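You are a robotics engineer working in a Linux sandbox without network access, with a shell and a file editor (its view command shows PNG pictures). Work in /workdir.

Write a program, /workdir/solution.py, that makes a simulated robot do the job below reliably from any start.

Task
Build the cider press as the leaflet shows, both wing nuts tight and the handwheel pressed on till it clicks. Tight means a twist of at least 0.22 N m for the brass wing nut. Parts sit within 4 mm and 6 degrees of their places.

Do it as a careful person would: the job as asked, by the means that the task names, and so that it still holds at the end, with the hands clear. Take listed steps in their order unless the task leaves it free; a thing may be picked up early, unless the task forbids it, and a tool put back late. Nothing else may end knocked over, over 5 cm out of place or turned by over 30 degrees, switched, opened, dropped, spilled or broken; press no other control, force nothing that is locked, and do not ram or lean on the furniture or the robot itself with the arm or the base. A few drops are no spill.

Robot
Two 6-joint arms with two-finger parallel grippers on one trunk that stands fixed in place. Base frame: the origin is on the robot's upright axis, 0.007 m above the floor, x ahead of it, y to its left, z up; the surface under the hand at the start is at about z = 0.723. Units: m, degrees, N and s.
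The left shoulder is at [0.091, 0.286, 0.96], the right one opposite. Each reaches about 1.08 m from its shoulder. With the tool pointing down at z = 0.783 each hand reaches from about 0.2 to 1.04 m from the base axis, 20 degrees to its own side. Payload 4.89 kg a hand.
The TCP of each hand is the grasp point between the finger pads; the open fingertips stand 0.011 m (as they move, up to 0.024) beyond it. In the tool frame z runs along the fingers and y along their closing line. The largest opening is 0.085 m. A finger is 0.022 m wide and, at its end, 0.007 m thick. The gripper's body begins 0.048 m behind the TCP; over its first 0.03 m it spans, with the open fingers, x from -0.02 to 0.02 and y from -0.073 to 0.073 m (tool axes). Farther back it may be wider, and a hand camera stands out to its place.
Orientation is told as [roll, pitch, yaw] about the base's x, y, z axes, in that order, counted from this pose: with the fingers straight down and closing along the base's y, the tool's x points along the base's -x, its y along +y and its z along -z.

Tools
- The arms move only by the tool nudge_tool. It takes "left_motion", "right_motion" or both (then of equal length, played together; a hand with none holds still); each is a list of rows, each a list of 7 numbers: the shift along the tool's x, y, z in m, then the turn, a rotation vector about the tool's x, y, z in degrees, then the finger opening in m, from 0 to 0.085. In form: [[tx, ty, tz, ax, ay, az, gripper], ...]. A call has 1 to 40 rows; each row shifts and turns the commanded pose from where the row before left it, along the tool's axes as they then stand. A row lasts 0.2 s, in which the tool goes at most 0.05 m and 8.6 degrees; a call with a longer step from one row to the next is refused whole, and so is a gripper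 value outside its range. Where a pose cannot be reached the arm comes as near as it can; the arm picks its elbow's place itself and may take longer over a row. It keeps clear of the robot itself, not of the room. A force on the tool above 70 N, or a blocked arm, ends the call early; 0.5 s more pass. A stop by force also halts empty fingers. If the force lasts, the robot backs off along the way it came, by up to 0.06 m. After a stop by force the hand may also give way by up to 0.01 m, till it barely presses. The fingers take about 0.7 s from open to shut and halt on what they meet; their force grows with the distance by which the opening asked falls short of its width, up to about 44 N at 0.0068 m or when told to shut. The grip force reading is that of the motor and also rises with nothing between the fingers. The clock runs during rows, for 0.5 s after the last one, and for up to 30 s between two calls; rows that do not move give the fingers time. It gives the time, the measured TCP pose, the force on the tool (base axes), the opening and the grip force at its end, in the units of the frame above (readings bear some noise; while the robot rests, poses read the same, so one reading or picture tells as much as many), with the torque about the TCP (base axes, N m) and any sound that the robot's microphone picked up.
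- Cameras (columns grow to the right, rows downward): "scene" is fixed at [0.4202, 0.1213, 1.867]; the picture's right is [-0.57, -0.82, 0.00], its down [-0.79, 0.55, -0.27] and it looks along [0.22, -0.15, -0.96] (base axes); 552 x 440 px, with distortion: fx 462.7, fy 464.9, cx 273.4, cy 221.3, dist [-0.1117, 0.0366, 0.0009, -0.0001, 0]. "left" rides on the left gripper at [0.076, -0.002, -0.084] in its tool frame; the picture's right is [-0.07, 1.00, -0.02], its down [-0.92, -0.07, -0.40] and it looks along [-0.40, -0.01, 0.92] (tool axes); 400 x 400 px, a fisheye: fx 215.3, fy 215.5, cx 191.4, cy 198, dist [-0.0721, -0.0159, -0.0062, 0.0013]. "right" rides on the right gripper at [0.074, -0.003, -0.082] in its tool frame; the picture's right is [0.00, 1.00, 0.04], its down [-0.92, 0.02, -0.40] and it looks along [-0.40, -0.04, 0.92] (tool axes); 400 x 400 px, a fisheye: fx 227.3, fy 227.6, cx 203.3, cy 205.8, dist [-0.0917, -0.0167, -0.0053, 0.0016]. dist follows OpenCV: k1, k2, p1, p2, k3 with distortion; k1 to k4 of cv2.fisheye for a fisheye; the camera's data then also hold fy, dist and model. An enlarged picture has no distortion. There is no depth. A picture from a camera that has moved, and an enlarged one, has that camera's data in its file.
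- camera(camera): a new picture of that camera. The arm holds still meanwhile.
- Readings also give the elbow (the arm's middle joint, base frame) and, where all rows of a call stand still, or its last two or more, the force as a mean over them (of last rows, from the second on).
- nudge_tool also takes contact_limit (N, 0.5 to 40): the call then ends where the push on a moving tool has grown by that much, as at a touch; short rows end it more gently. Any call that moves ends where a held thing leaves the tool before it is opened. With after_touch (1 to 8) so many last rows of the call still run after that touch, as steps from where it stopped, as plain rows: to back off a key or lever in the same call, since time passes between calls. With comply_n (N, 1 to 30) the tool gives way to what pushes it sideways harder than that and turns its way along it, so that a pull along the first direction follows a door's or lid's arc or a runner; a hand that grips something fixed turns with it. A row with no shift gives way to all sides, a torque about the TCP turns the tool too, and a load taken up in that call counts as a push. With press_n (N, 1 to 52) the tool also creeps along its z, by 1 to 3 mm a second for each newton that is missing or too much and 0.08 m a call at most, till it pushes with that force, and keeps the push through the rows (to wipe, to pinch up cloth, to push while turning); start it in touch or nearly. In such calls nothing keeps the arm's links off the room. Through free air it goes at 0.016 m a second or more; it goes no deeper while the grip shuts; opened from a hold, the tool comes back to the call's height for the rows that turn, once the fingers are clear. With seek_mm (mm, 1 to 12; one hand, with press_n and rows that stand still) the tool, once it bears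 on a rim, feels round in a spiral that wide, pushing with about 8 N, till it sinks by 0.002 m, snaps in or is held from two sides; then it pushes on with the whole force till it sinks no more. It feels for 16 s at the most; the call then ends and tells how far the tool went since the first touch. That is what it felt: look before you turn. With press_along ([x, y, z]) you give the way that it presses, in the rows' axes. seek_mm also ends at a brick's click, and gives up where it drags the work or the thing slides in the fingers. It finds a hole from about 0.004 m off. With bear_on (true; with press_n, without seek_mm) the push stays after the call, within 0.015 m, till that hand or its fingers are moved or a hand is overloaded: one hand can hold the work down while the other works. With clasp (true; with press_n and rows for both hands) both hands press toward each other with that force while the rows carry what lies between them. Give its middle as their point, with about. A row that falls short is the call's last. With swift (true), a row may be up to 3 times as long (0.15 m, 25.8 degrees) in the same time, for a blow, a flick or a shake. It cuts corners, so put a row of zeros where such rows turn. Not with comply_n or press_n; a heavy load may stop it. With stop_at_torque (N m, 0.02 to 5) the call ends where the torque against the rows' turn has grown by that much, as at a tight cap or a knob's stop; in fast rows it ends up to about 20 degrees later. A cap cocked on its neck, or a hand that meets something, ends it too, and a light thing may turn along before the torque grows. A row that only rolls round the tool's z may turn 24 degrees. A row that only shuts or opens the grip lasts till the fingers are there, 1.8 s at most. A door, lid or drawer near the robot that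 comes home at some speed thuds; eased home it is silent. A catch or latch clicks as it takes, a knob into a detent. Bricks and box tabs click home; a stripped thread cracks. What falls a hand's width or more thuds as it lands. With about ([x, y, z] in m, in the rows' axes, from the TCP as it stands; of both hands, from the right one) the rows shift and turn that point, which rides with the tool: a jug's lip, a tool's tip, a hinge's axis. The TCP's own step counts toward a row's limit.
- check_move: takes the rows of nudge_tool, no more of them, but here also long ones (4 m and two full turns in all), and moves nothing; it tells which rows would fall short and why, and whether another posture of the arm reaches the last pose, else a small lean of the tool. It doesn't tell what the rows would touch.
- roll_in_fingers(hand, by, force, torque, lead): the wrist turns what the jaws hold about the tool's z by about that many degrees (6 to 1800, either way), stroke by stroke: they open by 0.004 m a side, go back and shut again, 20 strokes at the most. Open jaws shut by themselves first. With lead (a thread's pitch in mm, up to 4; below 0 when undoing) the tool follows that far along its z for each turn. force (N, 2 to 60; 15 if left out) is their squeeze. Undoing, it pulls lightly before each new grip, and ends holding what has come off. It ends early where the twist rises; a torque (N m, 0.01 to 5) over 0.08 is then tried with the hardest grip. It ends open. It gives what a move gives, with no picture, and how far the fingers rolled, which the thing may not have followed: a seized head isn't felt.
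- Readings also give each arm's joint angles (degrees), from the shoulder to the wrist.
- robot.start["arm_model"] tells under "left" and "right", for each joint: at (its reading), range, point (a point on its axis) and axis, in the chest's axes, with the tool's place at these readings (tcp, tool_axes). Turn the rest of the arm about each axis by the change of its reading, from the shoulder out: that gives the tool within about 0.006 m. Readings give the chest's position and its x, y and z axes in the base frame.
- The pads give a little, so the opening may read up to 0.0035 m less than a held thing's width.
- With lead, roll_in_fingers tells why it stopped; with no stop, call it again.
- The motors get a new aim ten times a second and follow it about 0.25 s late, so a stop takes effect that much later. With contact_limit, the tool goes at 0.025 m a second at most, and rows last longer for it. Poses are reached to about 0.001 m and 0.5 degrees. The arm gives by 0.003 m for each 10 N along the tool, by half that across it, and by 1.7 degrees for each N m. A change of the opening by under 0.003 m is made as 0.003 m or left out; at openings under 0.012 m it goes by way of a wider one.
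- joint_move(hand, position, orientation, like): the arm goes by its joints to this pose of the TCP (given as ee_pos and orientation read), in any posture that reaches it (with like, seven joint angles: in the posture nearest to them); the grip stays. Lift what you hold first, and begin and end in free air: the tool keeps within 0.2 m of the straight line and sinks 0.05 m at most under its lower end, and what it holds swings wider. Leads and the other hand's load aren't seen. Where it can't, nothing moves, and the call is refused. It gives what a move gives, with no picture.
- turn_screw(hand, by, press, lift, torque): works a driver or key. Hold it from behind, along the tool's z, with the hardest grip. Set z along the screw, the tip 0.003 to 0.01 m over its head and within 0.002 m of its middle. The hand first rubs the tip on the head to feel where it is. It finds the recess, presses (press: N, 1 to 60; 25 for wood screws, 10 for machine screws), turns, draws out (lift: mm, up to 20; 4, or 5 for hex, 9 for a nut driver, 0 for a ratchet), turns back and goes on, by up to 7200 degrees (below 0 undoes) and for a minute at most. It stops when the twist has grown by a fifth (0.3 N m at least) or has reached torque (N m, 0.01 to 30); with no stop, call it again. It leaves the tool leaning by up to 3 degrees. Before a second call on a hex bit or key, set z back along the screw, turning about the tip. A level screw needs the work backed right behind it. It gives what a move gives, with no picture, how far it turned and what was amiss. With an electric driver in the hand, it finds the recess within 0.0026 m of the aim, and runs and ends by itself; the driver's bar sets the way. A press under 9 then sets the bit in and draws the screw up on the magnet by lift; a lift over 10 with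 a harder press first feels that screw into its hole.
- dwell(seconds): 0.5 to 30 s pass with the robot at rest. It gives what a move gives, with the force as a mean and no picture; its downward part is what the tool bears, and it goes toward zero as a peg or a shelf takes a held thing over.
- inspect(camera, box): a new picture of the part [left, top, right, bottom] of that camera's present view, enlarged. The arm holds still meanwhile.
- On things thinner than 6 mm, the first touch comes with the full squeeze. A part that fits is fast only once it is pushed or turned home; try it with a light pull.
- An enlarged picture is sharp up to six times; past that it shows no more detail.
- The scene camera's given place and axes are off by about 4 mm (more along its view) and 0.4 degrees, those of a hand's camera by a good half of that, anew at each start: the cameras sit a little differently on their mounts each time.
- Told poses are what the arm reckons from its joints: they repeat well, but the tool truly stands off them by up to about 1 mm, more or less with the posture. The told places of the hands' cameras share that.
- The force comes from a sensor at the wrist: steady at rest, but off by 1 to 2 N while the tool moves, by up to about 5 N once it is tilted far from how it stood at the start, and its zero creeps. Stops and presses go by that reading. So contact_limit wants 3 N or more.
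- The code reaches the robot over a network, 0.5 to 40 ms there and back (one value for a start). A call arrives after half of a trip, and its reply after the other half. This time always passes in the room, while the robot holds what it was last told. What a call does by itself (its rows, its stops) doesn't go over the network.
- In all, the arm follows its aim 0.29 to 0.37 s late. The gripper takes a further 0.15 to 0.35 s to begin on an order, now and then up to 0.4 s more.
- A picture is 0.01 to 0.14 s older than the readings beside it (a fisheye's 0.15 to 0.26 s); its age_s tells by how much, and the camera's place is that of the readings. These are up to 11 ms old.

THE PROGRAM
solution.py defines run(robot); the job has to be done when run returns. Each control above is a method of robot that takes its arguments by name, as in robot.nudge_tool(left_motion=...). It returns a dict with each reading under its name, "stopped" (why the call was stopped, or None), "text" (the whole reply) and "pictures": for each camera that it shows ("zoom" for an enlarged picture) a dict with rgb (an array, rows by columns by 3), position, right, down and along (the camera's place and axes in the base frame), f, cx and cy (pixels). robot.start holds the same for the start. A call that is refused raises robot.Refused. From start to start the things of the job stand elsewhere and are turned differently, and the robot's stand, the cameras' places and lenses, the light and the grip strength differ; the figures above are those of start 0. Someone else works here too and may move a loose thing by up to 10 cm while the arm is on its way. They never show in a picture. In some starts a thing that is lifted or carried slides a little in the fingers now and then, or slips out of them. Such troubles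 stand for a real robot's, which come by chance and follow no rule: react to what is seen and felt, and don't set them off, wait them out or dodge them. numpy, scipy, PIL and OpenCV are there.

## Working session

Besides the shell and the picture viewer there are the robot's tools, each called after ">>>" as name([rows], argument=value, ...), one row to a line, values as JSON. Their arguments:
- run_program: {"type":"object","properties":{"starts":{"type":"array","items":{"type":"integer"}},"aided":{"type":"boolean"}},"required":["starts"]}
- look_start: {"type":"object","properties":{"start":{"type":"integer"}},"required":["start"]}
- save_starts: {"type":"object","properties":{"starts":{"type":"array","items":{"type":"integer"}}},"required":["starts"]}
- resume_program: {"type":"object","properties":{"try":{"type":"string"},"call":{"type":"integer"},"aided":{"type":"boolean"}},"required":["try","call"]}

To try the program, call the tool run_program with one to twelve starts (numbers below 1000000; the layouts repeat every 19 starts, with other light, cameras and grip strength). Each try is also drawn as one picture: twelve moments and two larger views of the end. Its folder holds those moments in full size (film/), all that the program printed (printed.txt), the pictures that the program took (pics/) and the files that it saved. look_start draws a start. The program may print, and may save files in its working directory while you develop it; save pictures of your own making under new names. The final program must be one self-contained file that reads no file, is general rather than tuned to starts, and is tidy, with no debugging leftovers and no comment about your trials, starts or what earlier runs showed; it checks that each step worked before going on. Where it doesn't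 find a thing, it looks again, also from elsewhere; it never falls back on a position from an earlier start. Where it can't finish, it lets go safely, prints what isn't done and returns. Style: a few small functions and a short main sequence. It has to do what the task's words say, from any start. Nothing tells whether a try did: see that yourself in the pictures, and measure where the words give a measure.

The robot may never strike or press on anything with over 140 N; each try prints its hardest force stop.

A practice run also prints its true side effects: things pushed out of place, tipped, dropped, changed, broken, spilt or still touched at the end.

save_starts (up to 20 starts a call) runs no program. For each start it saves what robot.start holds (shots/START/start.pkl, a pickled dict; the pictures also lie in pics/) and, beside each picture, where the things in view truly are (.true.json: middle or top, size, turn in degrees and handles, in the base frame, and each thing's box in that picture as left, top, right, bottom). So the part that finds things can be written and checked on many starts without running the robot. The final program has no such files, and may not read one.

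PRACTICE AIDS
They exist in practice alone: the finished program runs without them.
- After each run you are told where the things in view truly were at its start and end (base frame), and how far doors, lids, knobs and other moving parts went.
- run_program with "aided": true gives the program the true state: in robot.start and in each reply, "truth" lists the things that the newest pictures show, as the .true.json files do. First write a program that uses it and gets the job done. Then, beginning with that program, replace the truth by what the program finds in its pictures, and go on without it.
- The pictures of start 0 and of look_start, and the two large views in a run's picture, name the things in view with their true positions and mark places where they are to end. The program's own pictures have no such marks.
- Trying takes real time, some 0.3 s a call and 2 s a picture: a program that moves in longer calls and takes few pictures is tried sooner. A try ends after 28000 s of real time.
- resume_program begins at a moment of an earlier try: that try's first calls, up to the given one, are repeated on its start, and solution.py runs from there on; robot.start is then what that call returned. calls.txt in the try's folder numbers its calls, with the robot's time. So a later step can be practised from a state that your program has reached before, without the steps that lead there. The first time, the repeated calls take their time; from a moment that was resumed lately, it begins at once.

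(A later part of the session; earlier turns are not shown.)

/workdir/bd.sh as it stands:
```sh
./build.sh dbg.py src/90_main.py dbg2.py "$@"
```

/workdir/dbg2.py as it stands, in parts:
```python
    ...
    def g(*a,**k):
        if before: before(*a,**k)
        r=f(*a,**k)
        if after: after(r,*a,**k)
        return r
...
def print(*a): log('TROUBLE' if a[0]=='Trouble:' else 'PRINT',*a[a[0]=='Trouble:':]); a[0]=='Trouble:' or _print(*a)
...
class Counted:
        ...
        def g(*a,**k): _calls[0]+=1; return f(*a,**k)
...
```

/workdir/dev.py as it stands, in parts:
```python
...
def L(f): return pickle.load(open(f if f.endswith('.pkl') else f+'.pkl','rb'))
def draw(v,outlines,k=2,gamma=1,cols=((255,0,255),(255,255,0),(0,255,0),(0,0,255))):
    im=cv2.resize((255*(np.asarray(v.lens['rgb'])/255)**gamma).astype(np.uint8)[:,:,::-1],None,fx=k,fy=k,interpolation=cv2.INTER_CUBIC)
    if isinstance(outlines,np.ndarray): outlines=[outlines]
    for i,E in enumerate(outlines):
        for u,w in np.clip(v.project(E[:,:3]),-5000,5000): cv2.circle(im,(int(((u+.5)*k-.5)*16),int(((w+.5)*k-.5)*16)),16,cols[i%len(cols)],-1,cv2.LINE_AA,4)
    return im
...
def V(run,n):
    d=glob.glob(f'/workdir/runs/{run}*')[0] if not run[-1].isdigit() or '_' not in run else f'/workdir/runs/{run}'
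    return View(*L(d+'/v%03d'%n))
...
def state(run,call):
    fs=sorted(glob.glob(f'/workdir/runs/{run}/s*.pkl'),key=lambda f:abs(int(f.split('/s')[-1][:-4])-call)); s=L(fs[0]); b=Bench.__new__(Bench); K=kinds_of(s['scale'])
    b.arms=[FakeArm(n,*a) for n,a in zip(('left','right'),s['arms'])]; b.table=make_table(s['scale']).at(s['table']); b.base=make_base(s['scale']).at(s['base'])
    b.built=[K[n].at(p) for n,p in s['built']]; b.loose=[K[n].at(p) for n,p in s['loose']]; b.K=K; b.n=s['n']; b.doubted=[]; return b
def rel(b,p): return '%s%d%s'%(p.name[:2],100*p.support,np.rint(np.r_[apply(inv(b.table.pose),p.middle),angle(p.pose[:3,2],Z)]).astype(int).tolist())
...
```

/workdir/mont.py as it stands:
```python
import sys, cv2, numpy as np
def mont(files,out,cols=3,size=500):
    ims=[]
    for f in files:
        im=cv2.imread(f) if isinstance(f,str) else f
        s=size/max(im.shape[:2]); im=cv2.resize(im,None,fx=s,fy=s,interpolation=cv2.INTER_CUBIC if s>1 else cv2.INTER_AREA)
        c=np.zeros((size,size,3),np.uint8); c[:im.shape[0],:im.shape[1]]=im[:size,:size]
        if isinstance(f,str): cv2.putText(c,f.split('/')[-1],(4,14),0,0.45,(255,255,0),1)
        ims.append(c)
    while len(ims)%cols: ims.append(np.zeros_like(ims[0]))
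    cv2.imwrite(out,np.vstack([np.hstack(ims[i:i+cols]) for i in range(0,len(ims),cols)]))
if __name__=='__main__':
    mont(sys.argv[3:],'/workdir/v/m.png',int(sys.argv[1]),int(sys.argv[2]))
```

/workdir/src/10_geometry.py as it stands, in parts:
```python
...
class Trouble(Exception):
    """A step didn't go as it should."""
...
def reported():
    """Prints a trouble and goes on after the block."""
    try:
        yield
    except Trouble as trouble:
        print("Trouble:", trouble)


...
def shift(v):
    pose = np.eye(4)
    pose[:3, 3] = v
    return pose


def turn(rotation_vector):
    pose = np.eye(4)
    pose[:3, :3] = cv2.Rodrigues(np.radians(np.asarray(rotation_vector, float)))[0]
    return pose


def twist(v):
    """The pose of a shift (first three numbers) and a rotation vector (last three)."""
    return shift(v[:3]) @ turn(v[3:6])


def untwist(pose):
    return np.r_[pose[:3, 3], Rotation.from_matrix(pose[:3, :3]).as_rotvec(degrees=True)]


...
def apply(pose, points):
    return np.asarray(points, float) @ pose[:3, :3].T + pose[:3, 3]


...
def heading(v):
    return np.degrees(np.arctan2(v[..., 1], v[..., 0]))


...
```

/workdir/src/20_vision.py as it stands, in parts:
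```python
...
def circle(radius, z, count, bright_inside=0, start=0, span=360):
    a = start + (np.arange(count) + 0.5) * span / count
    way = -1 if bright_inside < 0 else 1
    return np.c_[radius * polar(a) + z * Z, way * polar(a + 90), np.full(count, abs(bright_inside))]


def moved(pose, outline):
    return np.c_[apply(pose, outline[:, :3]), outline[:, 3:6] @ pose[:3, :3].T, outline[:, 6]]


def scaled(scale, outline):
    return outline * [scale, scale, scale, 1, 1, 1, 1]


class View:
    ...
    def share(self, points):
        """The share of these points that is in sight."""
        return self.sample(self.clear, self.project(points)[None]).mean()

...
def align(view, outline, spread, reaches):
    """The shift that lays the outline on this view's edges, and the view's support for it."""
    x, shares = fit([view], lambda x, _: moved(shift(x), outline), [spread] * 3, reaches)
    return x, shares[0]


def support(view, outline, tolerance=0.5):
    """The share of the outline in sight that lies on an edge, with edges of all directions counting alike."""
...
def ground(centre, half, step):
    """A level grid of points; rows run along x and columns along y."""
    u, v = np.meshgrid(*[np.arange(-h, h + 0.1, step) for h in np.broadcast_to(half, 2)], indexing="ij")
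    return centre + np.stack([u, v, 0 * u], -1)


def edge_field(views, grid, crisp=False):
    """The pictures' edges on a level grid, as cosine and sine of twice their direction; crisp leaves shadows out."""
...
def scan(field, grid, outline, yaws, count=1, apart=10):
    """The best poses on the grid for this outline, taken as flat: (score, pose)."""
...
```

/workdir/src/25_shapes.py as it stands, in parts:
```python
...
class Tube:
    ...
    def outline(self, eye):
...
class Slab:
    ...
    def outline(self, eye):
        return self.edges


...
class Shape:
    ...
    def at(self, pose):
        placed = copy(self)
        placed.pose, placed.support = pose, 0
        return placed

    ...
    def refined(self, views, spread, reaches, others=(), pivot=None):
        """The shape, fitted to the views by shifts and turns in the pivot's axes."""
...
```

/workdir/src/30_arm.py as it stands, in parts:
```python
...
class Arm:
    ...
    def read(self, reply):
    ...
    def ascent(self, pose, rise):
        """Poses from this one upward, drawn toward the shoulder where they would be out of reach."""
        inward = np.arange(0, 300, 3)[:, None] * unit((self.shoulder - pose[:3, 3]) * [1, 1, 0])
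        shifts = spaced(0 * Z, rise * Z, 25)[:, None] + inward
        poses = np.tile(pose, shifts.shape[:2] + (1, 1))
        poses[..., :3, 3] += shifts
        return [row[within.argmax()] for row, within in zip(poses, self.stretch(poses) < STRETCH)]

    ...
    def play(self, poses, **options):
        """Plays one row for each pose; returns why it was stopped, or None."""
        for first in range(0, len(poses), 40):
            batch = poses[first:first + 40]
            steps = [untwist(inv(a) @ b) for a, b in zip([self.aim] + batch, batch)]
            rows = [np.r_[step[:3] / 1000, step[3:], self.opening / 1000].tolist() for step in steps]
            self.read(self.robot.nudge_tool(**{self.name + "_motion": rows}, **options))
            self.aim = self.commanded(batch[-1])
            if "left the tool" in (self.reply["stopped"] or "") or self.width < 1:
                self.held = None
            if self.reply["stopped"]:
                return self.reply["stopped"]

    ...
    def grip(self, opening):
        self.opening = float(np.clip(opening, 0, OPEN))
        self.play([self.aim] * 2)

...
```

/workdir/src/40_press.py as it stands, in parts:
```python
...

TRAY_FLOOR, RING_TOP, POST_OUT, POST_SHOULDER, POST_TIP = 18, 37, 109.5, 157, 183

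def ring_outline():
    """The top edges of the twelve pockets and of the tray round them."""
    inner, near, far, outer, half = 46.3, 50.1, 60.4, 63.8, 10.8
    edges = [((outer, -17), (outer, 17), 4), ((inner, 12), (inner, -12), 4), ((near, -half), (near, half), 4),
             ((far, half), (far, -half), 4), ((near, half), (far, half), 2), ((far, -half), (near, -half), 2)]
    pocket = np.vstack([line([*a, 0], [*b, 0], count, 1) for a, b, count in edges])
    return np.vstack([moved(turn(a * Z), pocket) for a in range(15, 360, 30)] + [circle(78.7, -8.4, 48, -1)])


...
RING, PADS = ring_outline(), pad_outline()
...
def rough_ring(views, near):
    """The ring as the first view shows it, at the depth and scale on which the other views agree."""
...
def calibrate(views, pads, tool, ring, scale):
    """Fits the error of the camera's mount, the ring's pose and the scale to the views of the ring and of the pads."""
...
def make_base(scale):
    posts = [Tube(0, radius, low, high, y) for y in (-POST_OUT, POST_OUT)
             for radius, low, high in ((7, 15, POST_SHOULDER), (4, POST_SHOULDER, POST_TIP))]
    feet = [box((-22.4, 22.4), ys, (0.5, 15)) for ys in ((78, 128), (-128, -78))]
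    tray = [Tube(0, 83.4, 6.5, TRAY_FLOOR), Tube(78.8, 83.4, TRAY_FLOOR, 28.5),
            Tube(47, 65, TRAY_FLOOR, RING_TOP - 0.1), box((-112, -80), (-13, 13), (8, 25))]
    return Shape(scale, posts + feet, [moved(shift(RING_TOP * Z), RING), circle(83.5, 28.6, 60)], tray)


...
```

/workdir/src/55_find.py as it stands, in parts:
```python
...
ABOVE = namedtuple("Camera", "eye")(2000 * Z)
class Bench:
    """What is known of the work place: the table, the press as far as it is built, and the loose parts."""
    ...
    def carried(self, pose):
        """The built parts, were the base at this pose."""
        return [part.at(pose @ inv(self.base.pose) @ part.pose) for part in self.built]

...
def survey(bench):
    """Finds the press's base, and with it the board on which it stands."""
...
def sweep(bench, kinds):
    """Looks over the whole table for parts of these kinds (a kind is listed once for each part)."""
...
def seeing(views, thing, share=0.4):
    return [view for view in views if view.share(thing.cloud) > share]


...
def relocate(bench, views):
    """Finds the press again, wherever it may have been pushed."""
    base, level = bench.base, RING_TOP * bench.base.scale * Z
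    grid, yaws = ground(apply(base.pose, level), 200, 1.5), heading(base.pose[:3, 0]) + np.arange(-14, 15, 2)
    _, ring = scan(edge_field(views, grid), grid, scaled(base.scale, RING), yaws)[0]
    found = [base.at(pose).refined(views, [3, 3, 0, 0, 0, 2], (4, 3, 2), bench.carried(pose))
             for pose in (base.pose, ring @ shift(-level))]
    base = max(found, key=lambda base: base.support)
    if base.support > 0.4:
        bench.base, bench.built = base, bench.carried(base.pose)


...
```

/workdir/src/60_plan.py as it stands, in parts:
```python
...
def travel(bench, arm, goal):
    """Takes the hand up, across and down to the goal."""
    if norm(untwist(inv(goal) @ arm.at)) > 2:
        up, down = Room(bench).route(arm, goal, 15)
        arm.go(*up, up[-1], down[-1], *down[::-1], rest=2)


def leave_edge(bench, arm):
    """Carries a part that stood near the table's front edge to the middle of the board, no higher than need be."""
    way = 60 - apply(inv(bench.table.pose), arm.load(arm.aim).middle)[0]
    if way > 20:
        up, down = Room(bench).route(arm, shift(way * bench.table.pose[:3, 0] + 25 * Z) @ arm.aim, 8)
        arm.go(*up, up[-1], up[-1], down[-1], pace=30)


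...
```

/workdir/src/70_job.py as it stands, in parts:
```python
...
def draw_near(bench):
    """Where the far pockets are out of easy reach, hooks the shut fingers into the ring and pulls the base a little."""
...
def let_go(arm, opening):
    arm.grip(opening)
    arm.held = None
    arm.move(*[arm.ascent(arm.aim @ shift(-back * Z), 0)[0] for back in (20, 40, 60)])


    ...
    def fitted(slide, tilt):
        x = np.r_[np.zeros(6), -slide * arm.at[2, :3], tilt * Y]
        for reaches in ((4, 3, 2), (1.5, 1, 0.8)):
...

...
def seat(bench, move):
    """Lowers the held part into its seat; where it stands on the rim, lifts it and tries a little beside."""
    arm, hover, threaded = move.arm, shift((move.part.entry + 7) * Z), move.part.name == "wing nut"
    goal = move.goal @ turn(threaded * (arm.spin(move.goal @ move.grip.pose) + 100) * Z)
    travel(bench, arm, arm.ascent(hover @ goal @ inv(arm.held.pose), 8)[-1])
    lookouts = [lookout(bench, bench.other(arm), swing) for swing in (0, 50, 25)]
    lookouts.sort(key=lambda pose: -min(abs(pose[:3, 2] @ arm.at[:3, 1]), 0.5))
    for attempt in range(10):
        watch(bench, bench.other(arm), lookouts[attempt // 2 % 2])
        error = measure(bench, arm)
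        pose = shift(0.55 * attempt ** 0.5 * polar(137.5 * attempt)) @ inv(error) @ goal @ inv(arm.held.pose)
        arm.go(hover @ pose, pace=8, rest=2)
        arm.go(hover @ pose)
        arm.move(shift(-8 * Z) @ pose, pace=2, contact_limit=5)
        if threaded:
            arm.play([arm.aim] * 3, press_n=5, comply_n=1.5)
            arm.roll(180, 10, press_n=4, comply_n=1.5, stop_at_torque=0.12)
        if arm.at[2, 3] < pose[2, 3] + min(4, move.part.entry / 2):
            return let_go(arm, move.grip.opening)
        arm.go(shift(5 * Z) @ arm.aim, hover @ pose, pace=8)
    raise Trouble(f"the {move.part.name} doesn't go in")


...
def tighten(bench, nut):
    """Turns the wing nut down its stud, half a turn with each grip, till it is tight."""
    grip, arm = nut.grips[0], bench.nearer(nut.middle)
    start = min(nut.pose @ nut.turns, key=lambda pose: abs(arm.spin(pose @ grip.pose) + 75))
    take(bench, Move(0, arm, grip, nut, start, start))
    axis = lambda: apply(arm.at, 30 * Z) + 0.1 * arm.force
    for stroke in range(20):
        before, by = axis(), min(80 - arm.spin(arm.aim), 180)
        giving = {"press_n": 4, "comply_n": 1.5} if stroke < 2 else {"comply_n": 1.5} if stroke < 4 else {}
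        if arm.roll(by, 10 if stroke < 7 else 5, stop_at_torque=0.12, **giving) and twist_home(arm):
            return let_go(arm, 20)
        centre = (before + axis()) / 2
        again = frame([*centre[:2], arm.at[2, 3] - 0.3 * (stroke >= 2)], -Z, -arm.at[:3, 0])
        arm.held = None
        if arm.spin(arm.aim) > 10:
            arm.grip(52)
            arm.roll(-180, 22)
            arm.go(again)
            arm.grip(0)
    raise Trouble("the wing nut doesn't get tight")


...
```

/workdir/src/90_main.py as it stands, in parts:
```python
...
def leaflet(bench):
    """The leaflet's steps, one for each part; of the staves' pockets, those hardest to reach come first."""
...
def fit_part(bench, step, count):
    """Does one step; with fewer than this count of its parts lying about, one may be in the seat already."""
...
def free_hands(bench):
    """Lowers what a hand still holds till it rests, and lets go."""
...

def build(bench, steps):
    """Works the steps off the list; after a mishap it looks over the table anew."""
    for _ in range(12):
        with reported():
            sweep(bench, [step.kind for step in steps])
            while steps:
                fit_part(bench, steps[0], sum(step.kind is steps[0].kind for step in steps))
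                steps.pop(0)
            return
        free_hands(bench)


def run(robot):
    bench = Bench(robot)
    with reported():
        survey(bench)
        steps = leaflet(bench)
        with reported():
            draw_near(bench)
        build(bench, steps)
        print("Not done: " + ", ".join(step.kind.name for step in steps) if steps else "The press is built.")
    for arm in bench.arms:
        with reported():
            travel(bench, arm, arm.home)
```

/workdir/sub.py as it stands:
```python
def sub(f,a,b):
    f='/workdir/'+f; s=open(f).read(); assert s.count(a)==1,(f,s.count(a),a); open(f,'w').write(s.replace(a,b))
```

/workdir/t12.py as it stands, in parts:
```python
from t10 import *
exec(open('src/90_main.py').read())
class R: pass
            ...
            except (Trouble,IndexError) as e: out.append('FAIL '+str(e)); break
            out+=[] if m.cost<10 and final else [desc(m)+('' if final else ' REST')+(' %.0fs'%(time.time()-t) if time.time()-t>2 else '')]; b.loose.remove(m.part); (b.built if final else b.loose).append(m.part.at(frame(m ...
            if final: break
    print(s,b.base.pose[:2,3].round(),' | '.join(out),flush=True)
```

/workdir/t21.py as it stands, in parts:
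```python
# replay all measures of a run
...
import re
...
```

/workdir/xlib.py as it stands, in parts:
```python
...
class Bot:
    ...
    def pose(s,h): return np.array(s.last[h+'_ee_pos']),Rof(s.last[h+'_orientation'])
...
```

```bash
cd /workdir && export OMP_NUM_THREADS=1; cat > t24.py <<'E'
from dev import *
import dev
old=RING.copy(); old[-48:]=circle(77.3,-2.1,48,-1); new=RING.copy()
for run in ('021_start101','021_start102','021_start103','019_start4','019_start10'):
    for k in (0,6):
      for dev.RING in (old,new):
        views=[V(run,n+k) for n in (5,4,3,2)]; pads=V(run,6+k); b=state(run,20); a=b.arms[k>0]
        tool=pads.pose@inv(L(f'runs/{run}/v{6+k:03d}')[1])@inv(a.mount)
        near=apply(b.table.pose,37*Z)
        F=[]; f0=dev.fit; dev.fit=lambda *a,**k:(F.append(f0(*a,**k)),F[-1])[1]
        try: fix,ring,scale=calibrate(views,pads,tool,*rough_ring(views,near)); print(run[-3:],untwist(ring)[[0,1,2,5]],'%.4f'%scale,end=' ')
        except Trouble: pass
        dev.fit=f0; print(np.round(F[-1][1],2),end=' | ')
      print()
E
python3 t24.py
```

```text
101 [763.51 -43.26 769.79  -4.13] 1.0152 [0.78 0.84 0.82 0.85 0.94] | 101 [763.5  -43.25 769.96  -4.11] 1.0140 [0.92 0.97 0.97 0.97 0.94] | 
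101 [763.41 -43.12 771.13  -4.15] 1.0125 [0.84 0.83 0.84 0.86 0.96] | 101 [763.47 -43.11 770.93  -4.15] 1.0132 [0.94 0.98 0.97 0.99 0.96] | 
102 [855.8   62.84 787.7   -5.56] 0.9816 [0.85 0.82 0.83 0.86 0.96] | 102 [855.82  62.85 787.73  -5.55] 0.9818 [0.99 0.96 0.98 0.99 0.96] | 
102 [855.71  62.56 787.06  -5.72] 0.9831 [0.83 0.84 0.8  0.86 0.88] | 102 [855.7   62.55 787.18  -5.72] 0.9829 [0.97 0.99 0.94 0.99 0.88] | 
103 [808.74  87.17 785.01   0.66] 1.0025 [0.87 0.83 0.84 0.86 0.96] | 103 [808.77  87.17 784.86   0.68] 1.0033 [0.99 0.96 0.99 0.98 0.96] | 
103 [809.14  87.5  786.64   0.69] 0.9998 [0.82 0.85 0.83 0.88 0.91] | 103 [809.18  87.51 786.38   0.68] 1.0008 [0.95 0.99 0.97 0.99 0.91] | 
rt4 [798.21  31.35 785.62  -6.01] 1.0119 [0.86 0.81 0.83 0.84 0.93] | rt4 [798.24  31.36 785.46  -6.01] 1.0127 [0.98 0.94 0.98 0.97 0.93] | 
rt4 [798.79  31.73 787.94  -5.94] 1.0090 [0.82 0.84 0.83 0.85 0.95] | rt4 [798.82  31.75 787.73  -5.95] 1.0099 [0.96 0.99 0.96 0.99 0.96] | 
t10 [769.57 -61.4  787.78  -5.76] 0.9872 [0.85 0.82 0.85 0.87 0.93] | t10 [769.6  -61.36 787.7   -5.75] 0.9880 [0.98 0.96 0.99 0.99 0.93] | 
t10 [770.6  -60.48 787.48  -5.69] 0.9905 [0.89 0.84 0.83 0.86 0.96] | t10 [770.62 -60.47 787.36  -5.69] 0.9911 [0.98 0.99 0.96 0.99 0.96] | 
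```

```bash
cd /workdir && export OMP_NUM_THREADS=1; python3 - <<'E'
from sub import sub
sub('src/55_find.py','''    base, level = bench.base, RING_TOP * bench.base.scale * Z
    grid, yaws = ground(apply(base.pose, level), 200, 1.5), heading(base.pose[:3, 0]) + np.arange(-14, 15, 2)
    _, ring = scan(edge_field(views, grid), grid, scaled(base.scale, RING), yaws)[0]
    found = [base.at(pose).refined(views, [3, 3, 0, 0, 0, 2], (4, 3, 2), bench.carried(pose))
             for pose in (base.pose, ring @ shift(-level))]
    base = max(found, key=lambda base: base.support)
    if base.support > 0.4:
''','''    fitted = lambda pose: bench.base.at(pose).refined(views, [3, 3, 0, 0, 0, 2], (4, 3, 2), bench.carried(pose))
    base = fitted(bench.base.pose)
    if base.support < 0.5:
        grid = ground(apply(base.pose, RIM_TOP * base.scale * Z), 200, 1.5)
        _, rim = scan(edge_field(views, grid), grid, scaled(base.scale, RIM), [0])[0]
        there = shift((rim - base.pose)[:3, 3] * [1, 1, 0]) @ base.pose
        base = max([base] + [fitted(there @ turn(yaw * Z)) for yaw in range(-30, 31, 4)], key=lambda b: b.support)
    if base.support > 0.4:
''')
sub('src/40_press.py','TRAY_FLOOR, RING_TOP, POST_OUT, POST_SHOULDER, POST_TIP = 18, 37, 109.5, 157, 183','''TRAY_FLOOR, RIM_TOP, RING_TOP, POST_OUT, POST_SHOULDER, POST_TIP = 18, 28.6, 37, 109.5, 157, 183
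RIM = np.vstack([circle(78.7, 0, 48, -1), circle(83.5, 0, 48)])''')
sub('src/40_press.py','''    return np.vstack([moved(turn(a * Z), pocket) for a in range(15, 360, 30)] + [circle(78.7, -8.4, 48, -1)])''','''    pockets = [moved(turn(a * Z), pocket) for a in range(15, 360, 30)]
    return np.vstack(pockets + [moved(shift((RIM_TOP - RING_TOP) * Z), RIM)])''')
sub('src/40_press.py',', circle(83.5, 28.6, 60)]',']')
sub('src/40_press.py','TRAY_FLOOR, 28.5)','TRAY_FLOOR, RIM_TOP - 0.1)')
sub('src/70_job.py','''    travel(bench, arm, arm.ascent(hover @ goal @ inv(arm.held.pose), 8)[-1])
''','''    leave_edge(bench, arm)
    travel(bench, arm, arm.ascent(hover @ goal @ inv(arm.held.pose), 8)[-1])
''')
sub('dev.py','b.doubted=[]','b.doubted=[]; b.missed=[]')
E
sed -i 's/old=RING.copy(); old\[-48:\]/old=RING[:-48].copy(); old[-48:]/' t24.py; python3 t24.py | cut -d'|' -f2
cat > t25.py <<'E'
from dev import *
import time
for run,call,n in (('021_start101',602,232),('021_start103',335,131)):
  views=[V(run,k) for k in range(n,n+20)]
  for d in ([0]*6,[60,-50,0,0,0,8],[0,0,0,0,0,9],[8,3,0,0,0,-25]):
    b=state(run,call); p0=b.base.pose; b.built=b.carried(p0@twist(d)); b.base=b.base.at(p0@twist(d)); t=time.time(); relocate(b,seeing(views,b.base,0.1)); print(len(b.built),d,untwist(inv(p0)@b.base.pose),b.base.support,time.time()-t)
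for run,call,n in (('021_start102',340,124),('021_start102',470,166)):
  views=[V(run,k) for k in range(n,n+2)]
  for d in ([0]*6,[20,-15,0,0,0,8],[0,0,0,0,0,9],[8,3,0,0,0,-5]):
    b=state(run,call); p0=b.base.pose; b.built=b.carried(p0@twist(d)); b.base=b.base.at(p0@twist(d)); t=time.time(); relocate(b,views); print(len(b.built),d,untwist(inv(p0)@b.base.pose),b.base.support,time.time()-t)
E
grep SWEEP runs/021_start103/log.txt | cut -c1-30; python3 t25.py
```

```text
 101 [763.48 -43.23 770.2   -4.1 ] 1.0139 [0.94 0.97 0.98 0.98 0.94] 
 101 [763.49 -43.11 770.9   -4.15] 1.0134 [0.95 0.98 0.97 0.99 0.96] 
 102 [855.83  62.86 787.76  -5.55] 0.9820 [0.99 0.96 0.98 0.99 0.96] 
 102 [855.69  62.53 787.35  -5.71] 0.9827 [0.97 0.98 0.94 0.99 0.88] 
 103 [808.79  87.17 784.92   0.68] 1.0034 [0.99 0.96 0.99 0.98 0.96] 
 103 [809.21  87.53 786.1    0.68] 1.0017 [0.96 0.99 0.96 0.99 0.91] 
 rt4 [798.26  31.37 785.44  -6.  ] 1.0130 [0.98 0.95 0.98 0.97 0.93] 
 rt4 [798.86  31.76 787.54  -5.95] 1.0106 [0.96 0.99 0.95 0.99 0.95] 
 t10 [769.61 -61.35 787.73  -5.75] 0.9882 [0.98 0.96 0.99 0.99 0.93] 
 t10 [770.63 -60.46 787.33  -5.7 ] 0.9914 [0.98 0.99 0.96 0.99 0.96] 
SWEEP 13 19 of 19 wi74[-93, 44
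SWEEP 43 18 of 18 wi67[-62, -4
SWEEP 94 14 of 14 wi65[-62, -3
SWEEP 131 12 of 12 wi65[-62, -
12 [0, 0, 0, 0, 0, 0] [0.03 0.08 0.   0.   0.   0.14] 0.4284634788763965 7.222602367401123
12 [60, -50, 0, 0, 0, 8] [ 60. -50.   0.   0.   0.   8.] 0 8.168739318847656
12 [0, 0, 0, 0, 0, 9] [ 0. -0.  0.  0.  0.  9.] 0 7.5904717445373535
12 [8, 3, 0, 0, 0, -25] [  8.   3.   0.   0.   0. -25.] 0 7.61330509185791
7 [0, 0, 0, 0, 0, 0] [0.15 0.2  0.   0.   0.   0.57] 0.634203358225972 0.41432833671569824
7 [60, -50, 0, 0, 0, 8] [ 60. -50.   0.   0.   0.   8.] 0 6.925673007965088
7 [0, 0, 0, 0, 0, 9] [0. 0. 0. 0. 0. 9.] 0 7.081745386123657
7 [8, 3, 0, 0, 0, -25] [  8.   3.   0.   0.   0. -25.] 0 5.705828666687012
12 [0, 0, 0, 0, 0, 0] [0.03 0.01 0.   0.   0.   0.07] 0.5662530137788209 0.11672067642211914
12 [20, -15, 0, 0, 0, 8] [ 20. -15.   0.   0.   0.   8.] 0 1.8778331279754639
12 [0, 0, 0, 0, 0, 9] [0. 0. 0. 0. 0. 9.] 0 1.9211065769195557
12 [8, 3, 0, 0, 0, -5] [2.44 0.5  0.   0.   0.   1.26] 0.40767624426488797 2.004242420196533
16 [0, 0, 0, 0, 0, 0] [-0.03  0.22  0.    0.    0.    0.23] 0.6227103161550166 0.12241077423095703
16 [20, -15, 0, 0, 0, 8] [1.93 0.52 0.   0.   0.   1.4 ] 0.40445859818705227 2.431668996810913
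16 [0, 0, 0, 0, 0, 9] [ 2.05  0.98  0.    0.    0.   -1.01] 0.41478973464001256 2.1787564754486084
16 [8, 3, 0, 0, 0, -5] [ 2.27  0.06  0.    0.    0.   -1.09] 0.4000363347905885 2.2518279552459717
```

```bash
cd /workdir && export OMP_NUM_THREADS=1; cat > t26.py <<'E'
from dev import *
ims=[]
for run,call,n in (('021_start101',602,232),('021_start103',335,131)):
    b=state(run,call); views=seeing([V(run,k) for k in range(n,n+20)],b.base,.1); base=b.base
    grid = ground(apply(base.pose, RIM_TOP * base.scale * Z), 200, 1.5); f=edge_field(views, grid)
    for s,p in scan(f, grid, scaled(base.scale, RIM), [0],3): print(s,(p-base.pose)[:2,3])
    ims.append(cv2.cvtColor((norm(f,axis=0)*255).astype(np.uint8),cv2.COLOR_GRAY2BGR))
    for v in views:
        o=base.outline(v,b.built); print('%.2f %.2f'%(v.share(base.cloud),support(v,o)),align(v,o,1.5,(3,2,1)),v.lens['rgb'].shape)
    for v in sorted(views,key=lambda v:-v.share(base.cloud))[:2]: ims.append(draw(v,base.outline(v,b.built)))
mont(ims,'v/m.png',3,600)
E
python3 t26.py
```

```text
0.6924902 [5.5 2.5]
0.61339825 [ 4.  -6.5]
0.6098053 [13. 10.]
0.15 0.42 (array([-0.27,  0.34, -0.29]), np.float64(0.5027852020799238)) (400, 400, 3)
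0.21 0.26 (array([-0.24,  0.85, -0.59]), np.float64(0.4092539969440075)) (400, 400, 3)
0.93 0.51 (array([ 0.  , -0.12,  0.1 ]), np.float64(0.5414612078982904)) (400, 400, 3)
0.96 0.49 (array([ 0.2 , -0.27, -0.14]), np.float64(0.4698629653284363)) (400, 400, 3)
0.32 0.18 (array([ 0.56, -0.68, -0.19]), np.float64(0.37515259794528516)) (400, 400, 3)
0.39 0.34 (array([ 0.31, -0.22, -0.11]), np.float64(0.3890457604324717)) (400, 400, 3)
0.13 0.44 (array([0.21, 0.78, 0.59]), np.float64(0.6792827712603487)) (400, 400, 3)
0.72148216 [8.5 4. ]
0.67625576 [ 5.5 13. ]
0.6673806 [-0.5  1. ]
0.11 0.46 (array([-0.5 ,  0.19, -0.07]), np.float64(0.5121234654153448)) (400, 400, 3)
0.16 0.44 (array([ 0.3 , -0.64,  0.16]), np.float64(0.4779950288756255)) (400, 400, 3)
0.99 0.60 (array([-0.27, -0.02,  0.02]), np.float64(0.5996399251548357)) (400, 400, 3)
0.95 0.62 (array([-0.16,  0.52,  0.01]), np.float64(0.6868358829967413)) (400, 400, 3)
0.39 0.57 (array([0.27, 0.06, 0.03]), np.float64(0.5873633985252987)) (400, 400, 3)
0.32 0.43 (array([ 0.55,  0.52, -0.34]), np.float64(0.8045472476485233)) (400, 400, 3)
0.17 0.39 (array([2.05, 0.71, 0.54]), np.float64(0.5069662844334575)) (400, 400, 3)
0.15 0.29 (array([ 0.79, -0.34,  0.58]), np.float64(0.4768154612241144)) (400, 400, 3)
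```

View /workdir/v/m.png

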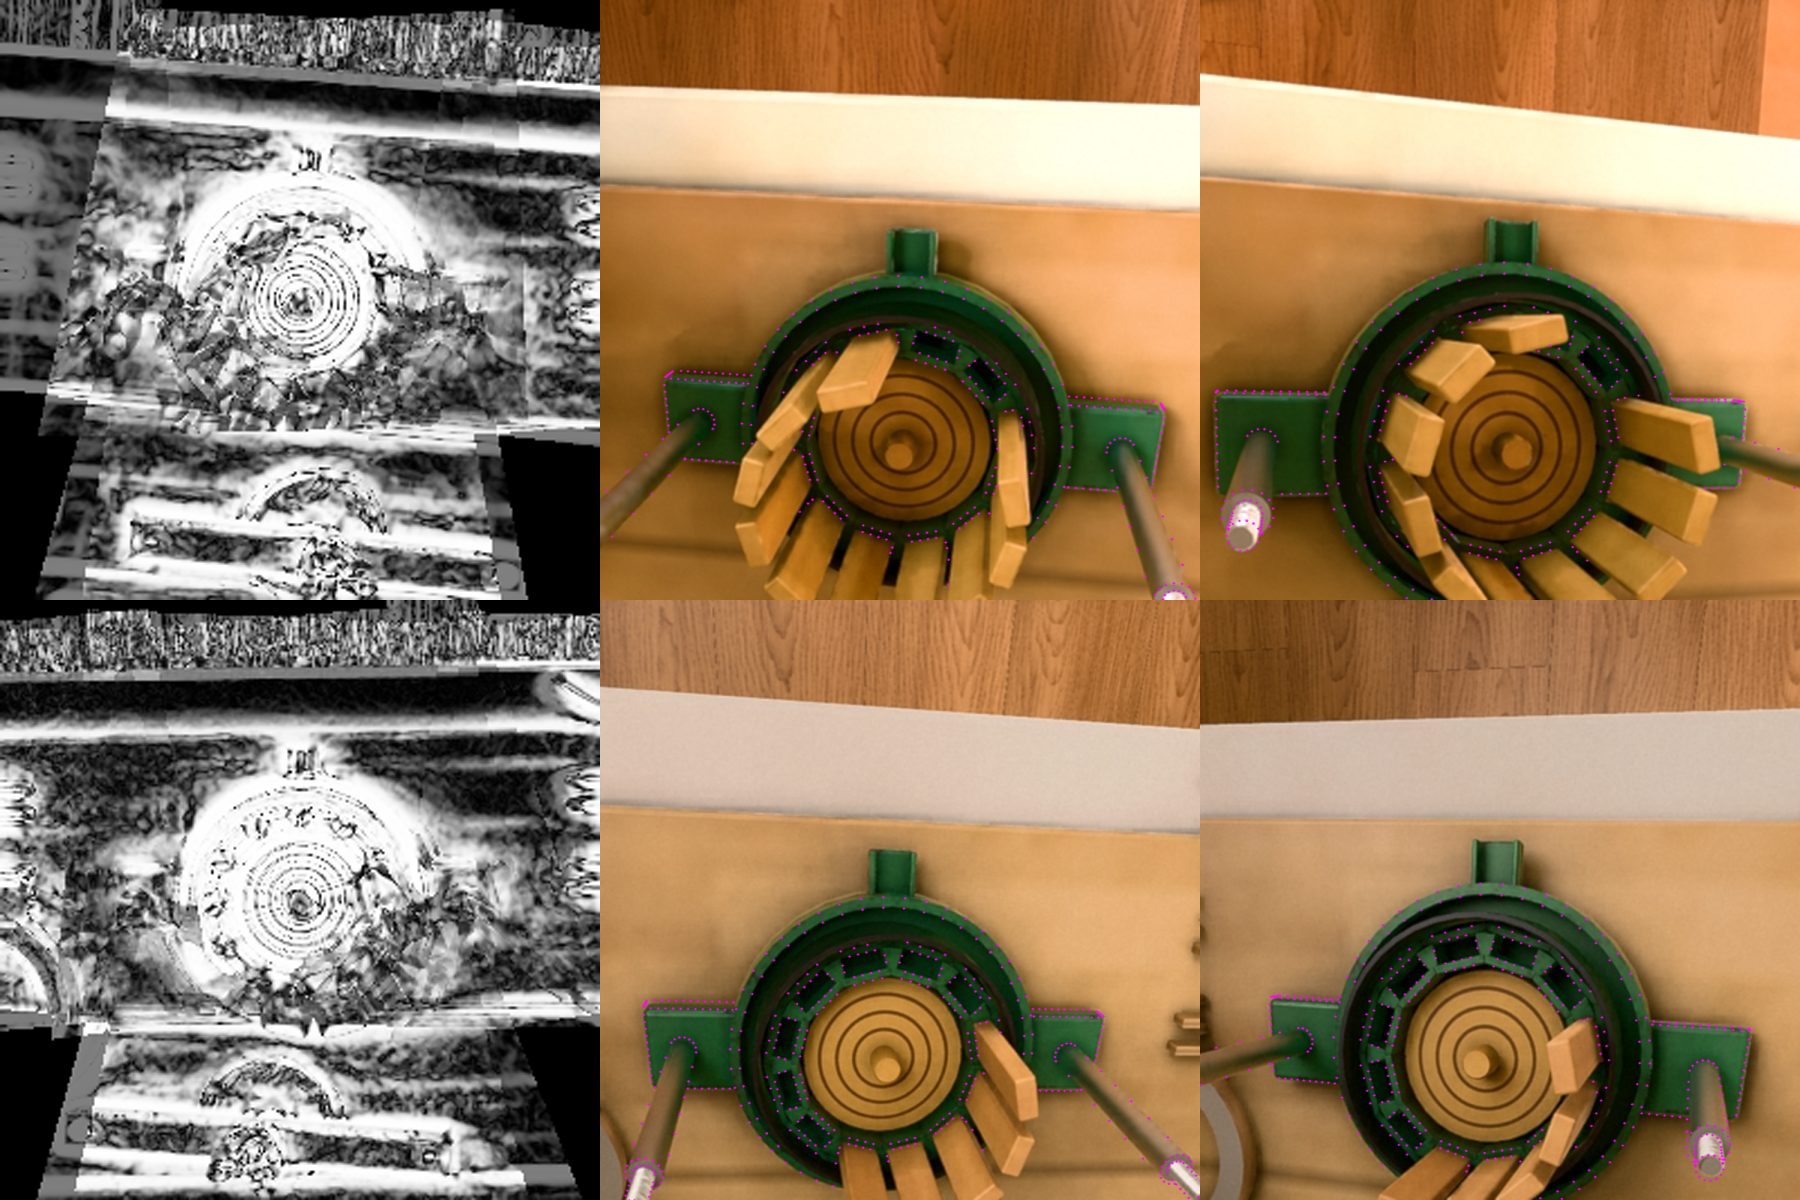

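```bash
cd /workdir && export OMP_NUM_THREADS=1; python3 - <<'E'
from sub import sub
sub('src/55_find.py','''    if base.support < 0.5:
        grid = ground(apply(base.pose, RIM_TOP * base.scale * Z), 200, 1.5)
        _, rim = scan(edge_field(views, grid), grid, scaled(base.scale, RIM), [0])[0]
        there = shift((rim - base.pose)[:3, 3] * [1, 1, 0]) @ base.pose
        base = max([base] + [fitted(there @ turn(yaw * Z)) for yaw in range(-30, 31, 4)], key=lambda b: b.support)
    if base.support > 0.4:
''','''    if base.support < 0.5:
        grid, outline = ground(apply(base.pose, 20 * Z), 260, 1.5), base.at(shift(-20 * Z)).outline(ABOVE)
        places = scan(edge_field(views, grid, True), grid, outline[abs(outline[:, 2]) < 10], range(-40, 41, 2), 8, 4)
        base = max([base] + [fitted(pose @ shift(-20 * Z)) for _, pose in places], key=lambda base: base.support)
    if base.support > 0.35:
''')
sub('src/40_press.py','''
RIM = np.vstack([circle(78.7, 0, 48, -1), circle(83.5, 0, 48)])''','')
sub('src/40_press.py','''    pockets = [moved(turn(a * Z), pocket) for a in range(15, 360, 30)]
    return np.vstack(pockets + [moved(shift((RIM_TOP - RING_TOP) * Z), RIM)])''','''    rim = [circle(78.7, RIM_TOP - RING_TOP, 48, -1), circle(83.5, RIM_TOP - RING_TOP, 48)]
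    return np.vstack([moved(turn(a * Z), pocket) for a in range(15, 360, 30)] + rim)''')
E
python3 t25.py
```

```text
12 [0, 0, 0, 0, 0, 0] [-0.1  -0.35  0.    0.    0.    0.16] 0.45107825239295657 4.521636486053467
12 [60, -50, 0, 0, 0, 8] [ 0.25 -0.3   0.    0.    0.    0.05] 0.4917671409094539 5.304721355438232
12 [0, 0, 0, 0, 0, 9] [-0.07  0.08  0.    0.    0.    0.17] 0.4658390818117403 4.493886709213257
12 [8, 3, 0, 0, 0, -25] [0.   0.08 0.   0.   0.   0.15] 0.45014450417299334 4.230242729187012
7 [0, 0, 0, 0, 0, 0] [0.15 0.2  0.   0.   0.   0.57] 0.634203358225972 0.41757655143737793
7 [60, -50, 0, 0, 0, 8] [-0.03  0.18  0.    0.    0.    0.51] 0.6566384898102002 4.444227695465088
7 [0, 0, 0, 0, 0, 9] [0.06 0.2  0.   0.   0.   0.49] 0.6561771325738989 4.0869574546813965
7 [8, 3, 0, 0, 0, -25] [-0.02  0.23  0.    0.    0.    0.49] 0.6771406492594637 3.1331777572631836
12 [0, 0, 0, 0, 0, 0] [0.03 0.01 0.   0.   0.   0.07] 0.5662530137788209 0.11258673667907715
12 [20, -15, 0, 0, 0, 8] [ 5.22  0.29  0.    0.    0.   -2.82] 0.3753767278474746 1.4447453022003174
12 [0, 0, 0, 0, 0, 9] [-4.59 -0.03  0.    0.    0.    2.63] 0.3744397592935738 1.4568090438842773
12 [8, 3, 0, 0, 0, -5] [-4.61 -0.07  0.    0.    0.    2.62] 0.3738602281705711 1.45576810836792
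16 [0, 0, 0, 0, 0, 0] [-0.03  0.22  0.    0.    0.    0.23] 0.6227103161550166 0.12862324714660645
16 [20, -15, 0, 0, 0, 8] [ 8.45  0.22  0.    0.    0.   -4.33] 0.3516389350281946 1.7317662239074707
16 [0, 0, 0, 0, 0, 9] [-0.03  0.26  0.    0.    0.    8.39] 0.37851258286878103 1.6814508438110352
16 [8, 3, 0, 0, 0, -5] [ 8.  3.  0.  0.  0. -5.] 0 1.6476566791534424
```

```bash
cd /workdir && export OMP_NUM_THREADS=1; python3 - <<'E'
from sub import sub
s=open('src/90_main.py').read()
s=s[:s.index('def build(')]+'''def build(bench, steps):
    """Works the steps off the list; after a mishap it frees the hands and looks over the table anew."""
    for _ in range(15):
        with reported():
            sweep(bench, [step.kind for step in steps])
            while steps:
                fit_part(bench, steps[0], sum(step.kind is steps[0].kind for step in steps))
                steps.pop(0)
            return
        with reported():
            free_hands(bench)


def run(robot):
    bench = Bench(robot)
    with reported():
        survey(bench)
    if not bench.base:
        return print("Not done: all of the leaflet's steps")
    steps = leaflet(bench)
    with reported():
        draw_near(bench)
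    build(bench, steps)
    for arm in bench.arms:
        with reported():
            travel(bench, arm, arm.home)
    print("Not done: " + ", ".join(step.kind.name for step in steps) if steps else "The press is built.")
'''
open('src/90_main.py','w').write(s)
sub('src/30_arm.py','''            self.read(self.robot.nudge_tool(**{self.name + "_motion": rows}, **options))
''','''            try:
                self.read(self.robot.nudge_tool(**{self.name + "_motion": rows}, **options))
            except self.robot.Refused as refusal:
                raise Trouble(f"a move of the {self.name} hand was refused: {refusal}")
''')
sub('src/70_job.py','''            return let_go(arm, 20)
''','''            nut.pose = arm.at @ inv(grip.pose)
            return let_go(arm, 20)
''')
sub('t12.py','''            out+=[] if m.cost<10 and final else''','''            if final:
                a=m.arm; a.aim=a.at=m.start@m.grip.pose; a.width=m.grip.width; a.held=m.part.at(inv(m.grip.pose)); b.loose.remove(m.part); a.go=lambda *g,**k:out.append('%d'%((g[-1]-a.aim)[2,3])); leave_edge(b,a); b.loose.append(m.part); a.held=None; a.width=85; a.at=a.home
            out+=[] if m.cost<12 and final else''')
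E
rm -f v/loose*.pkl; python3 t12.py 1 2 3 4 6 > v/a.txt & python3 t12.py 9 10 13 18 26 > v/b.txt; wait; cat v/a.txt v/b.txt | sed 's/ | /|/g;s/array//g' | cut -c1-330
```

```text
sweep 100 s 19 [62, 52, 67, 61] [(67, ([ -38., -408.,    6.]), ([-13.,  77.,   1.])), (61, ([-104.,  356.,    7.]), ([ 23., -67.,   1.]))]
1 [777. 173.] 25|25|45|25|25|25|45|45|25|25|25|45|oaL c12 w10 t0/0|25|wiL c25 w10 t51/27 REST 5s|wiL c30 w10 t11/61 REST 4s|25|haR c13 w56 t17/20
sweep 34 s 19 [67, 66, 61, 57] [(61, ([-112.,  420.,   -1.]), ([12., 76.,  7.])), (57, ([-126., -278.,   -3.]), ([21., 69., -2.]))]
2 [812.  68.] blL c12 w3 t7/0|25|25|25|45|25|25|25|25|25|25|125|oaR c22 w9 t20/20 9s|25|scL c24 w15 t20/20|wiL c25 w10 t7/61 REST 3s|25|wiR c25 w10 t34/20 REST 10s|wiR c23 w10 t10/61 REST 3s|25
sweep 92 s 19 [60, 59, 64, 63] [(64, ([-113.,  381.,    7.]), ([20., 70.,  2.])), (63, ([-121., -198.,    7.]), ([ 50., -36., -16.]))]
3 [749.  76.] 25|45|25|25|25|25|25|25|oaR c13 w10 t0/0|25|oaR c15 w10 t0/0 2s|25|oaL c16 w10 t5/5 3s|oaL c12 w21 t0/0 REST 14s|25|wiL c20 w10 t33/37 REST 2s|wiR c26 w10 t62/31 REST 4s
sweep 30 s 19 [69, 59, 60, 57] [(60, ([-10., 391.,   6.]), ([-18.,  72.,   1.])), (57, ([  64., -177.,    8.]), ([-18.,  71.,  -2.]))]
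4 [798.  32.] blL c12 w3 t7/0|25|25|25|25|25|45|25|25|25|45|45|45|scL c22 w15 t20/20|wiL c24 w10 t15/61 REST 3s|wiR c24 w10 t17/61 REST 2s|25
sweep 84 s 19 [53, 65, 61, 44] [(65, ([-45., 437.,  -2.]), ([-17.,  73.,  -1.])), (61, ([ 180., -199.,    9.]), ([ -8.,  67., -22.]))]
6 [764. -44.] 25|25|25|25|25|25|25|25|45|25|25|25|scR c14 w27 t20/20|wiL c26 w10 t16/61 REST 3s|wiL c14 w4 t0/0|wiR c17 w10 t4/20 REST 4s|wiR c22 w10 t10/61 REST 3s|25
sweep 48 s 19 [73, 54, 53, 65] [(73, ([-115.,  351.,    7.]), ([-2., 88.,  0.])), (65, ([-113., -316.,    8.]), ([-2., 85., -5.]))]
9 [776.  78.] 25|25|25|25|25|25|45|25|25|25|45|oaR c13 w10 t0/0|25|scR c16 w27 t30/30|wiL c26 w10 t11/61 REST 7s|wiR c22 w10 t34/45 REST 6s|25
sweep 33 s 19 [65, 65, 71, 58] [(71, ([-54., 443.,  -2.]), ([-2., 88.,  1.])), (58, ([  20., -180.,    9.]), ([ 0., 89.,  1.]))]
10 [771. -60.] 25|25|25|25|25|25|25|25|25|25|25|25|25|scR c20 w26 t10/10|wiR c28 w10 t9/61 REST 4s|25|wiL c31 w10 t18/53 REST 4s|25
sweep 96 s 19 [63, 62, 73, 67] [(73, ([-130., -381.,   -2.]), ([ 21., -69.,   0.])), (67, ([189., 226.,   7.]), ([-13.,  77.,   1.]))]
13 [733. 116.] 45|25|25|25|25|45|25|25|oaL c12 w10 t0/0 2s|45|oaL c12 w10 t0/0 3s|25|oaL c16 w10 t0/0 4s|oaR c16 w21 t0/0 REST 23s|45|25|wiL c33 w10 t13/70 REST 3s|wiL c17 w40 t0/0 REST|25|wiL c30 w10 t18/61 REST 6s|25|25
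sweep 52 s 19 [58, 72, 54, 53] [(72, ([ -36., -444.,   -4.]), ([-3., 87., -1.])), (54, ([-128.,  392.,   -2.]), ([ 1., -1., 89.]))]
18 [800. -25.] blL c12 w3 t7/0|25|25|25|25|25|25|25|25|25|25|25|25|scR c26 w15 t25/25|wiL c15 w40 t1/0 REST|25|wiR c26 w40 t21/50 REST 4s|25
sweep 42 s 19 [62, 62, 68, 66] [(68, ([-105.,  261.,    7.]), ([20., 70., -2.])), (66, ([ -75., -357.,    8.]), ([-13.,  76.,   2.]))]
26 [817.  66.] 25|25|25|25|25|25|25|25|25|85|25|25|scL c31 w15 t30/30|wiL c26 w10 t22/53 REST 2s|25|wiR c23 w10 t16/53 REST 3s
```

```bash
cd /workdir
./bd.sh && cp -r src bak/src022
```

```text
(no output)
```

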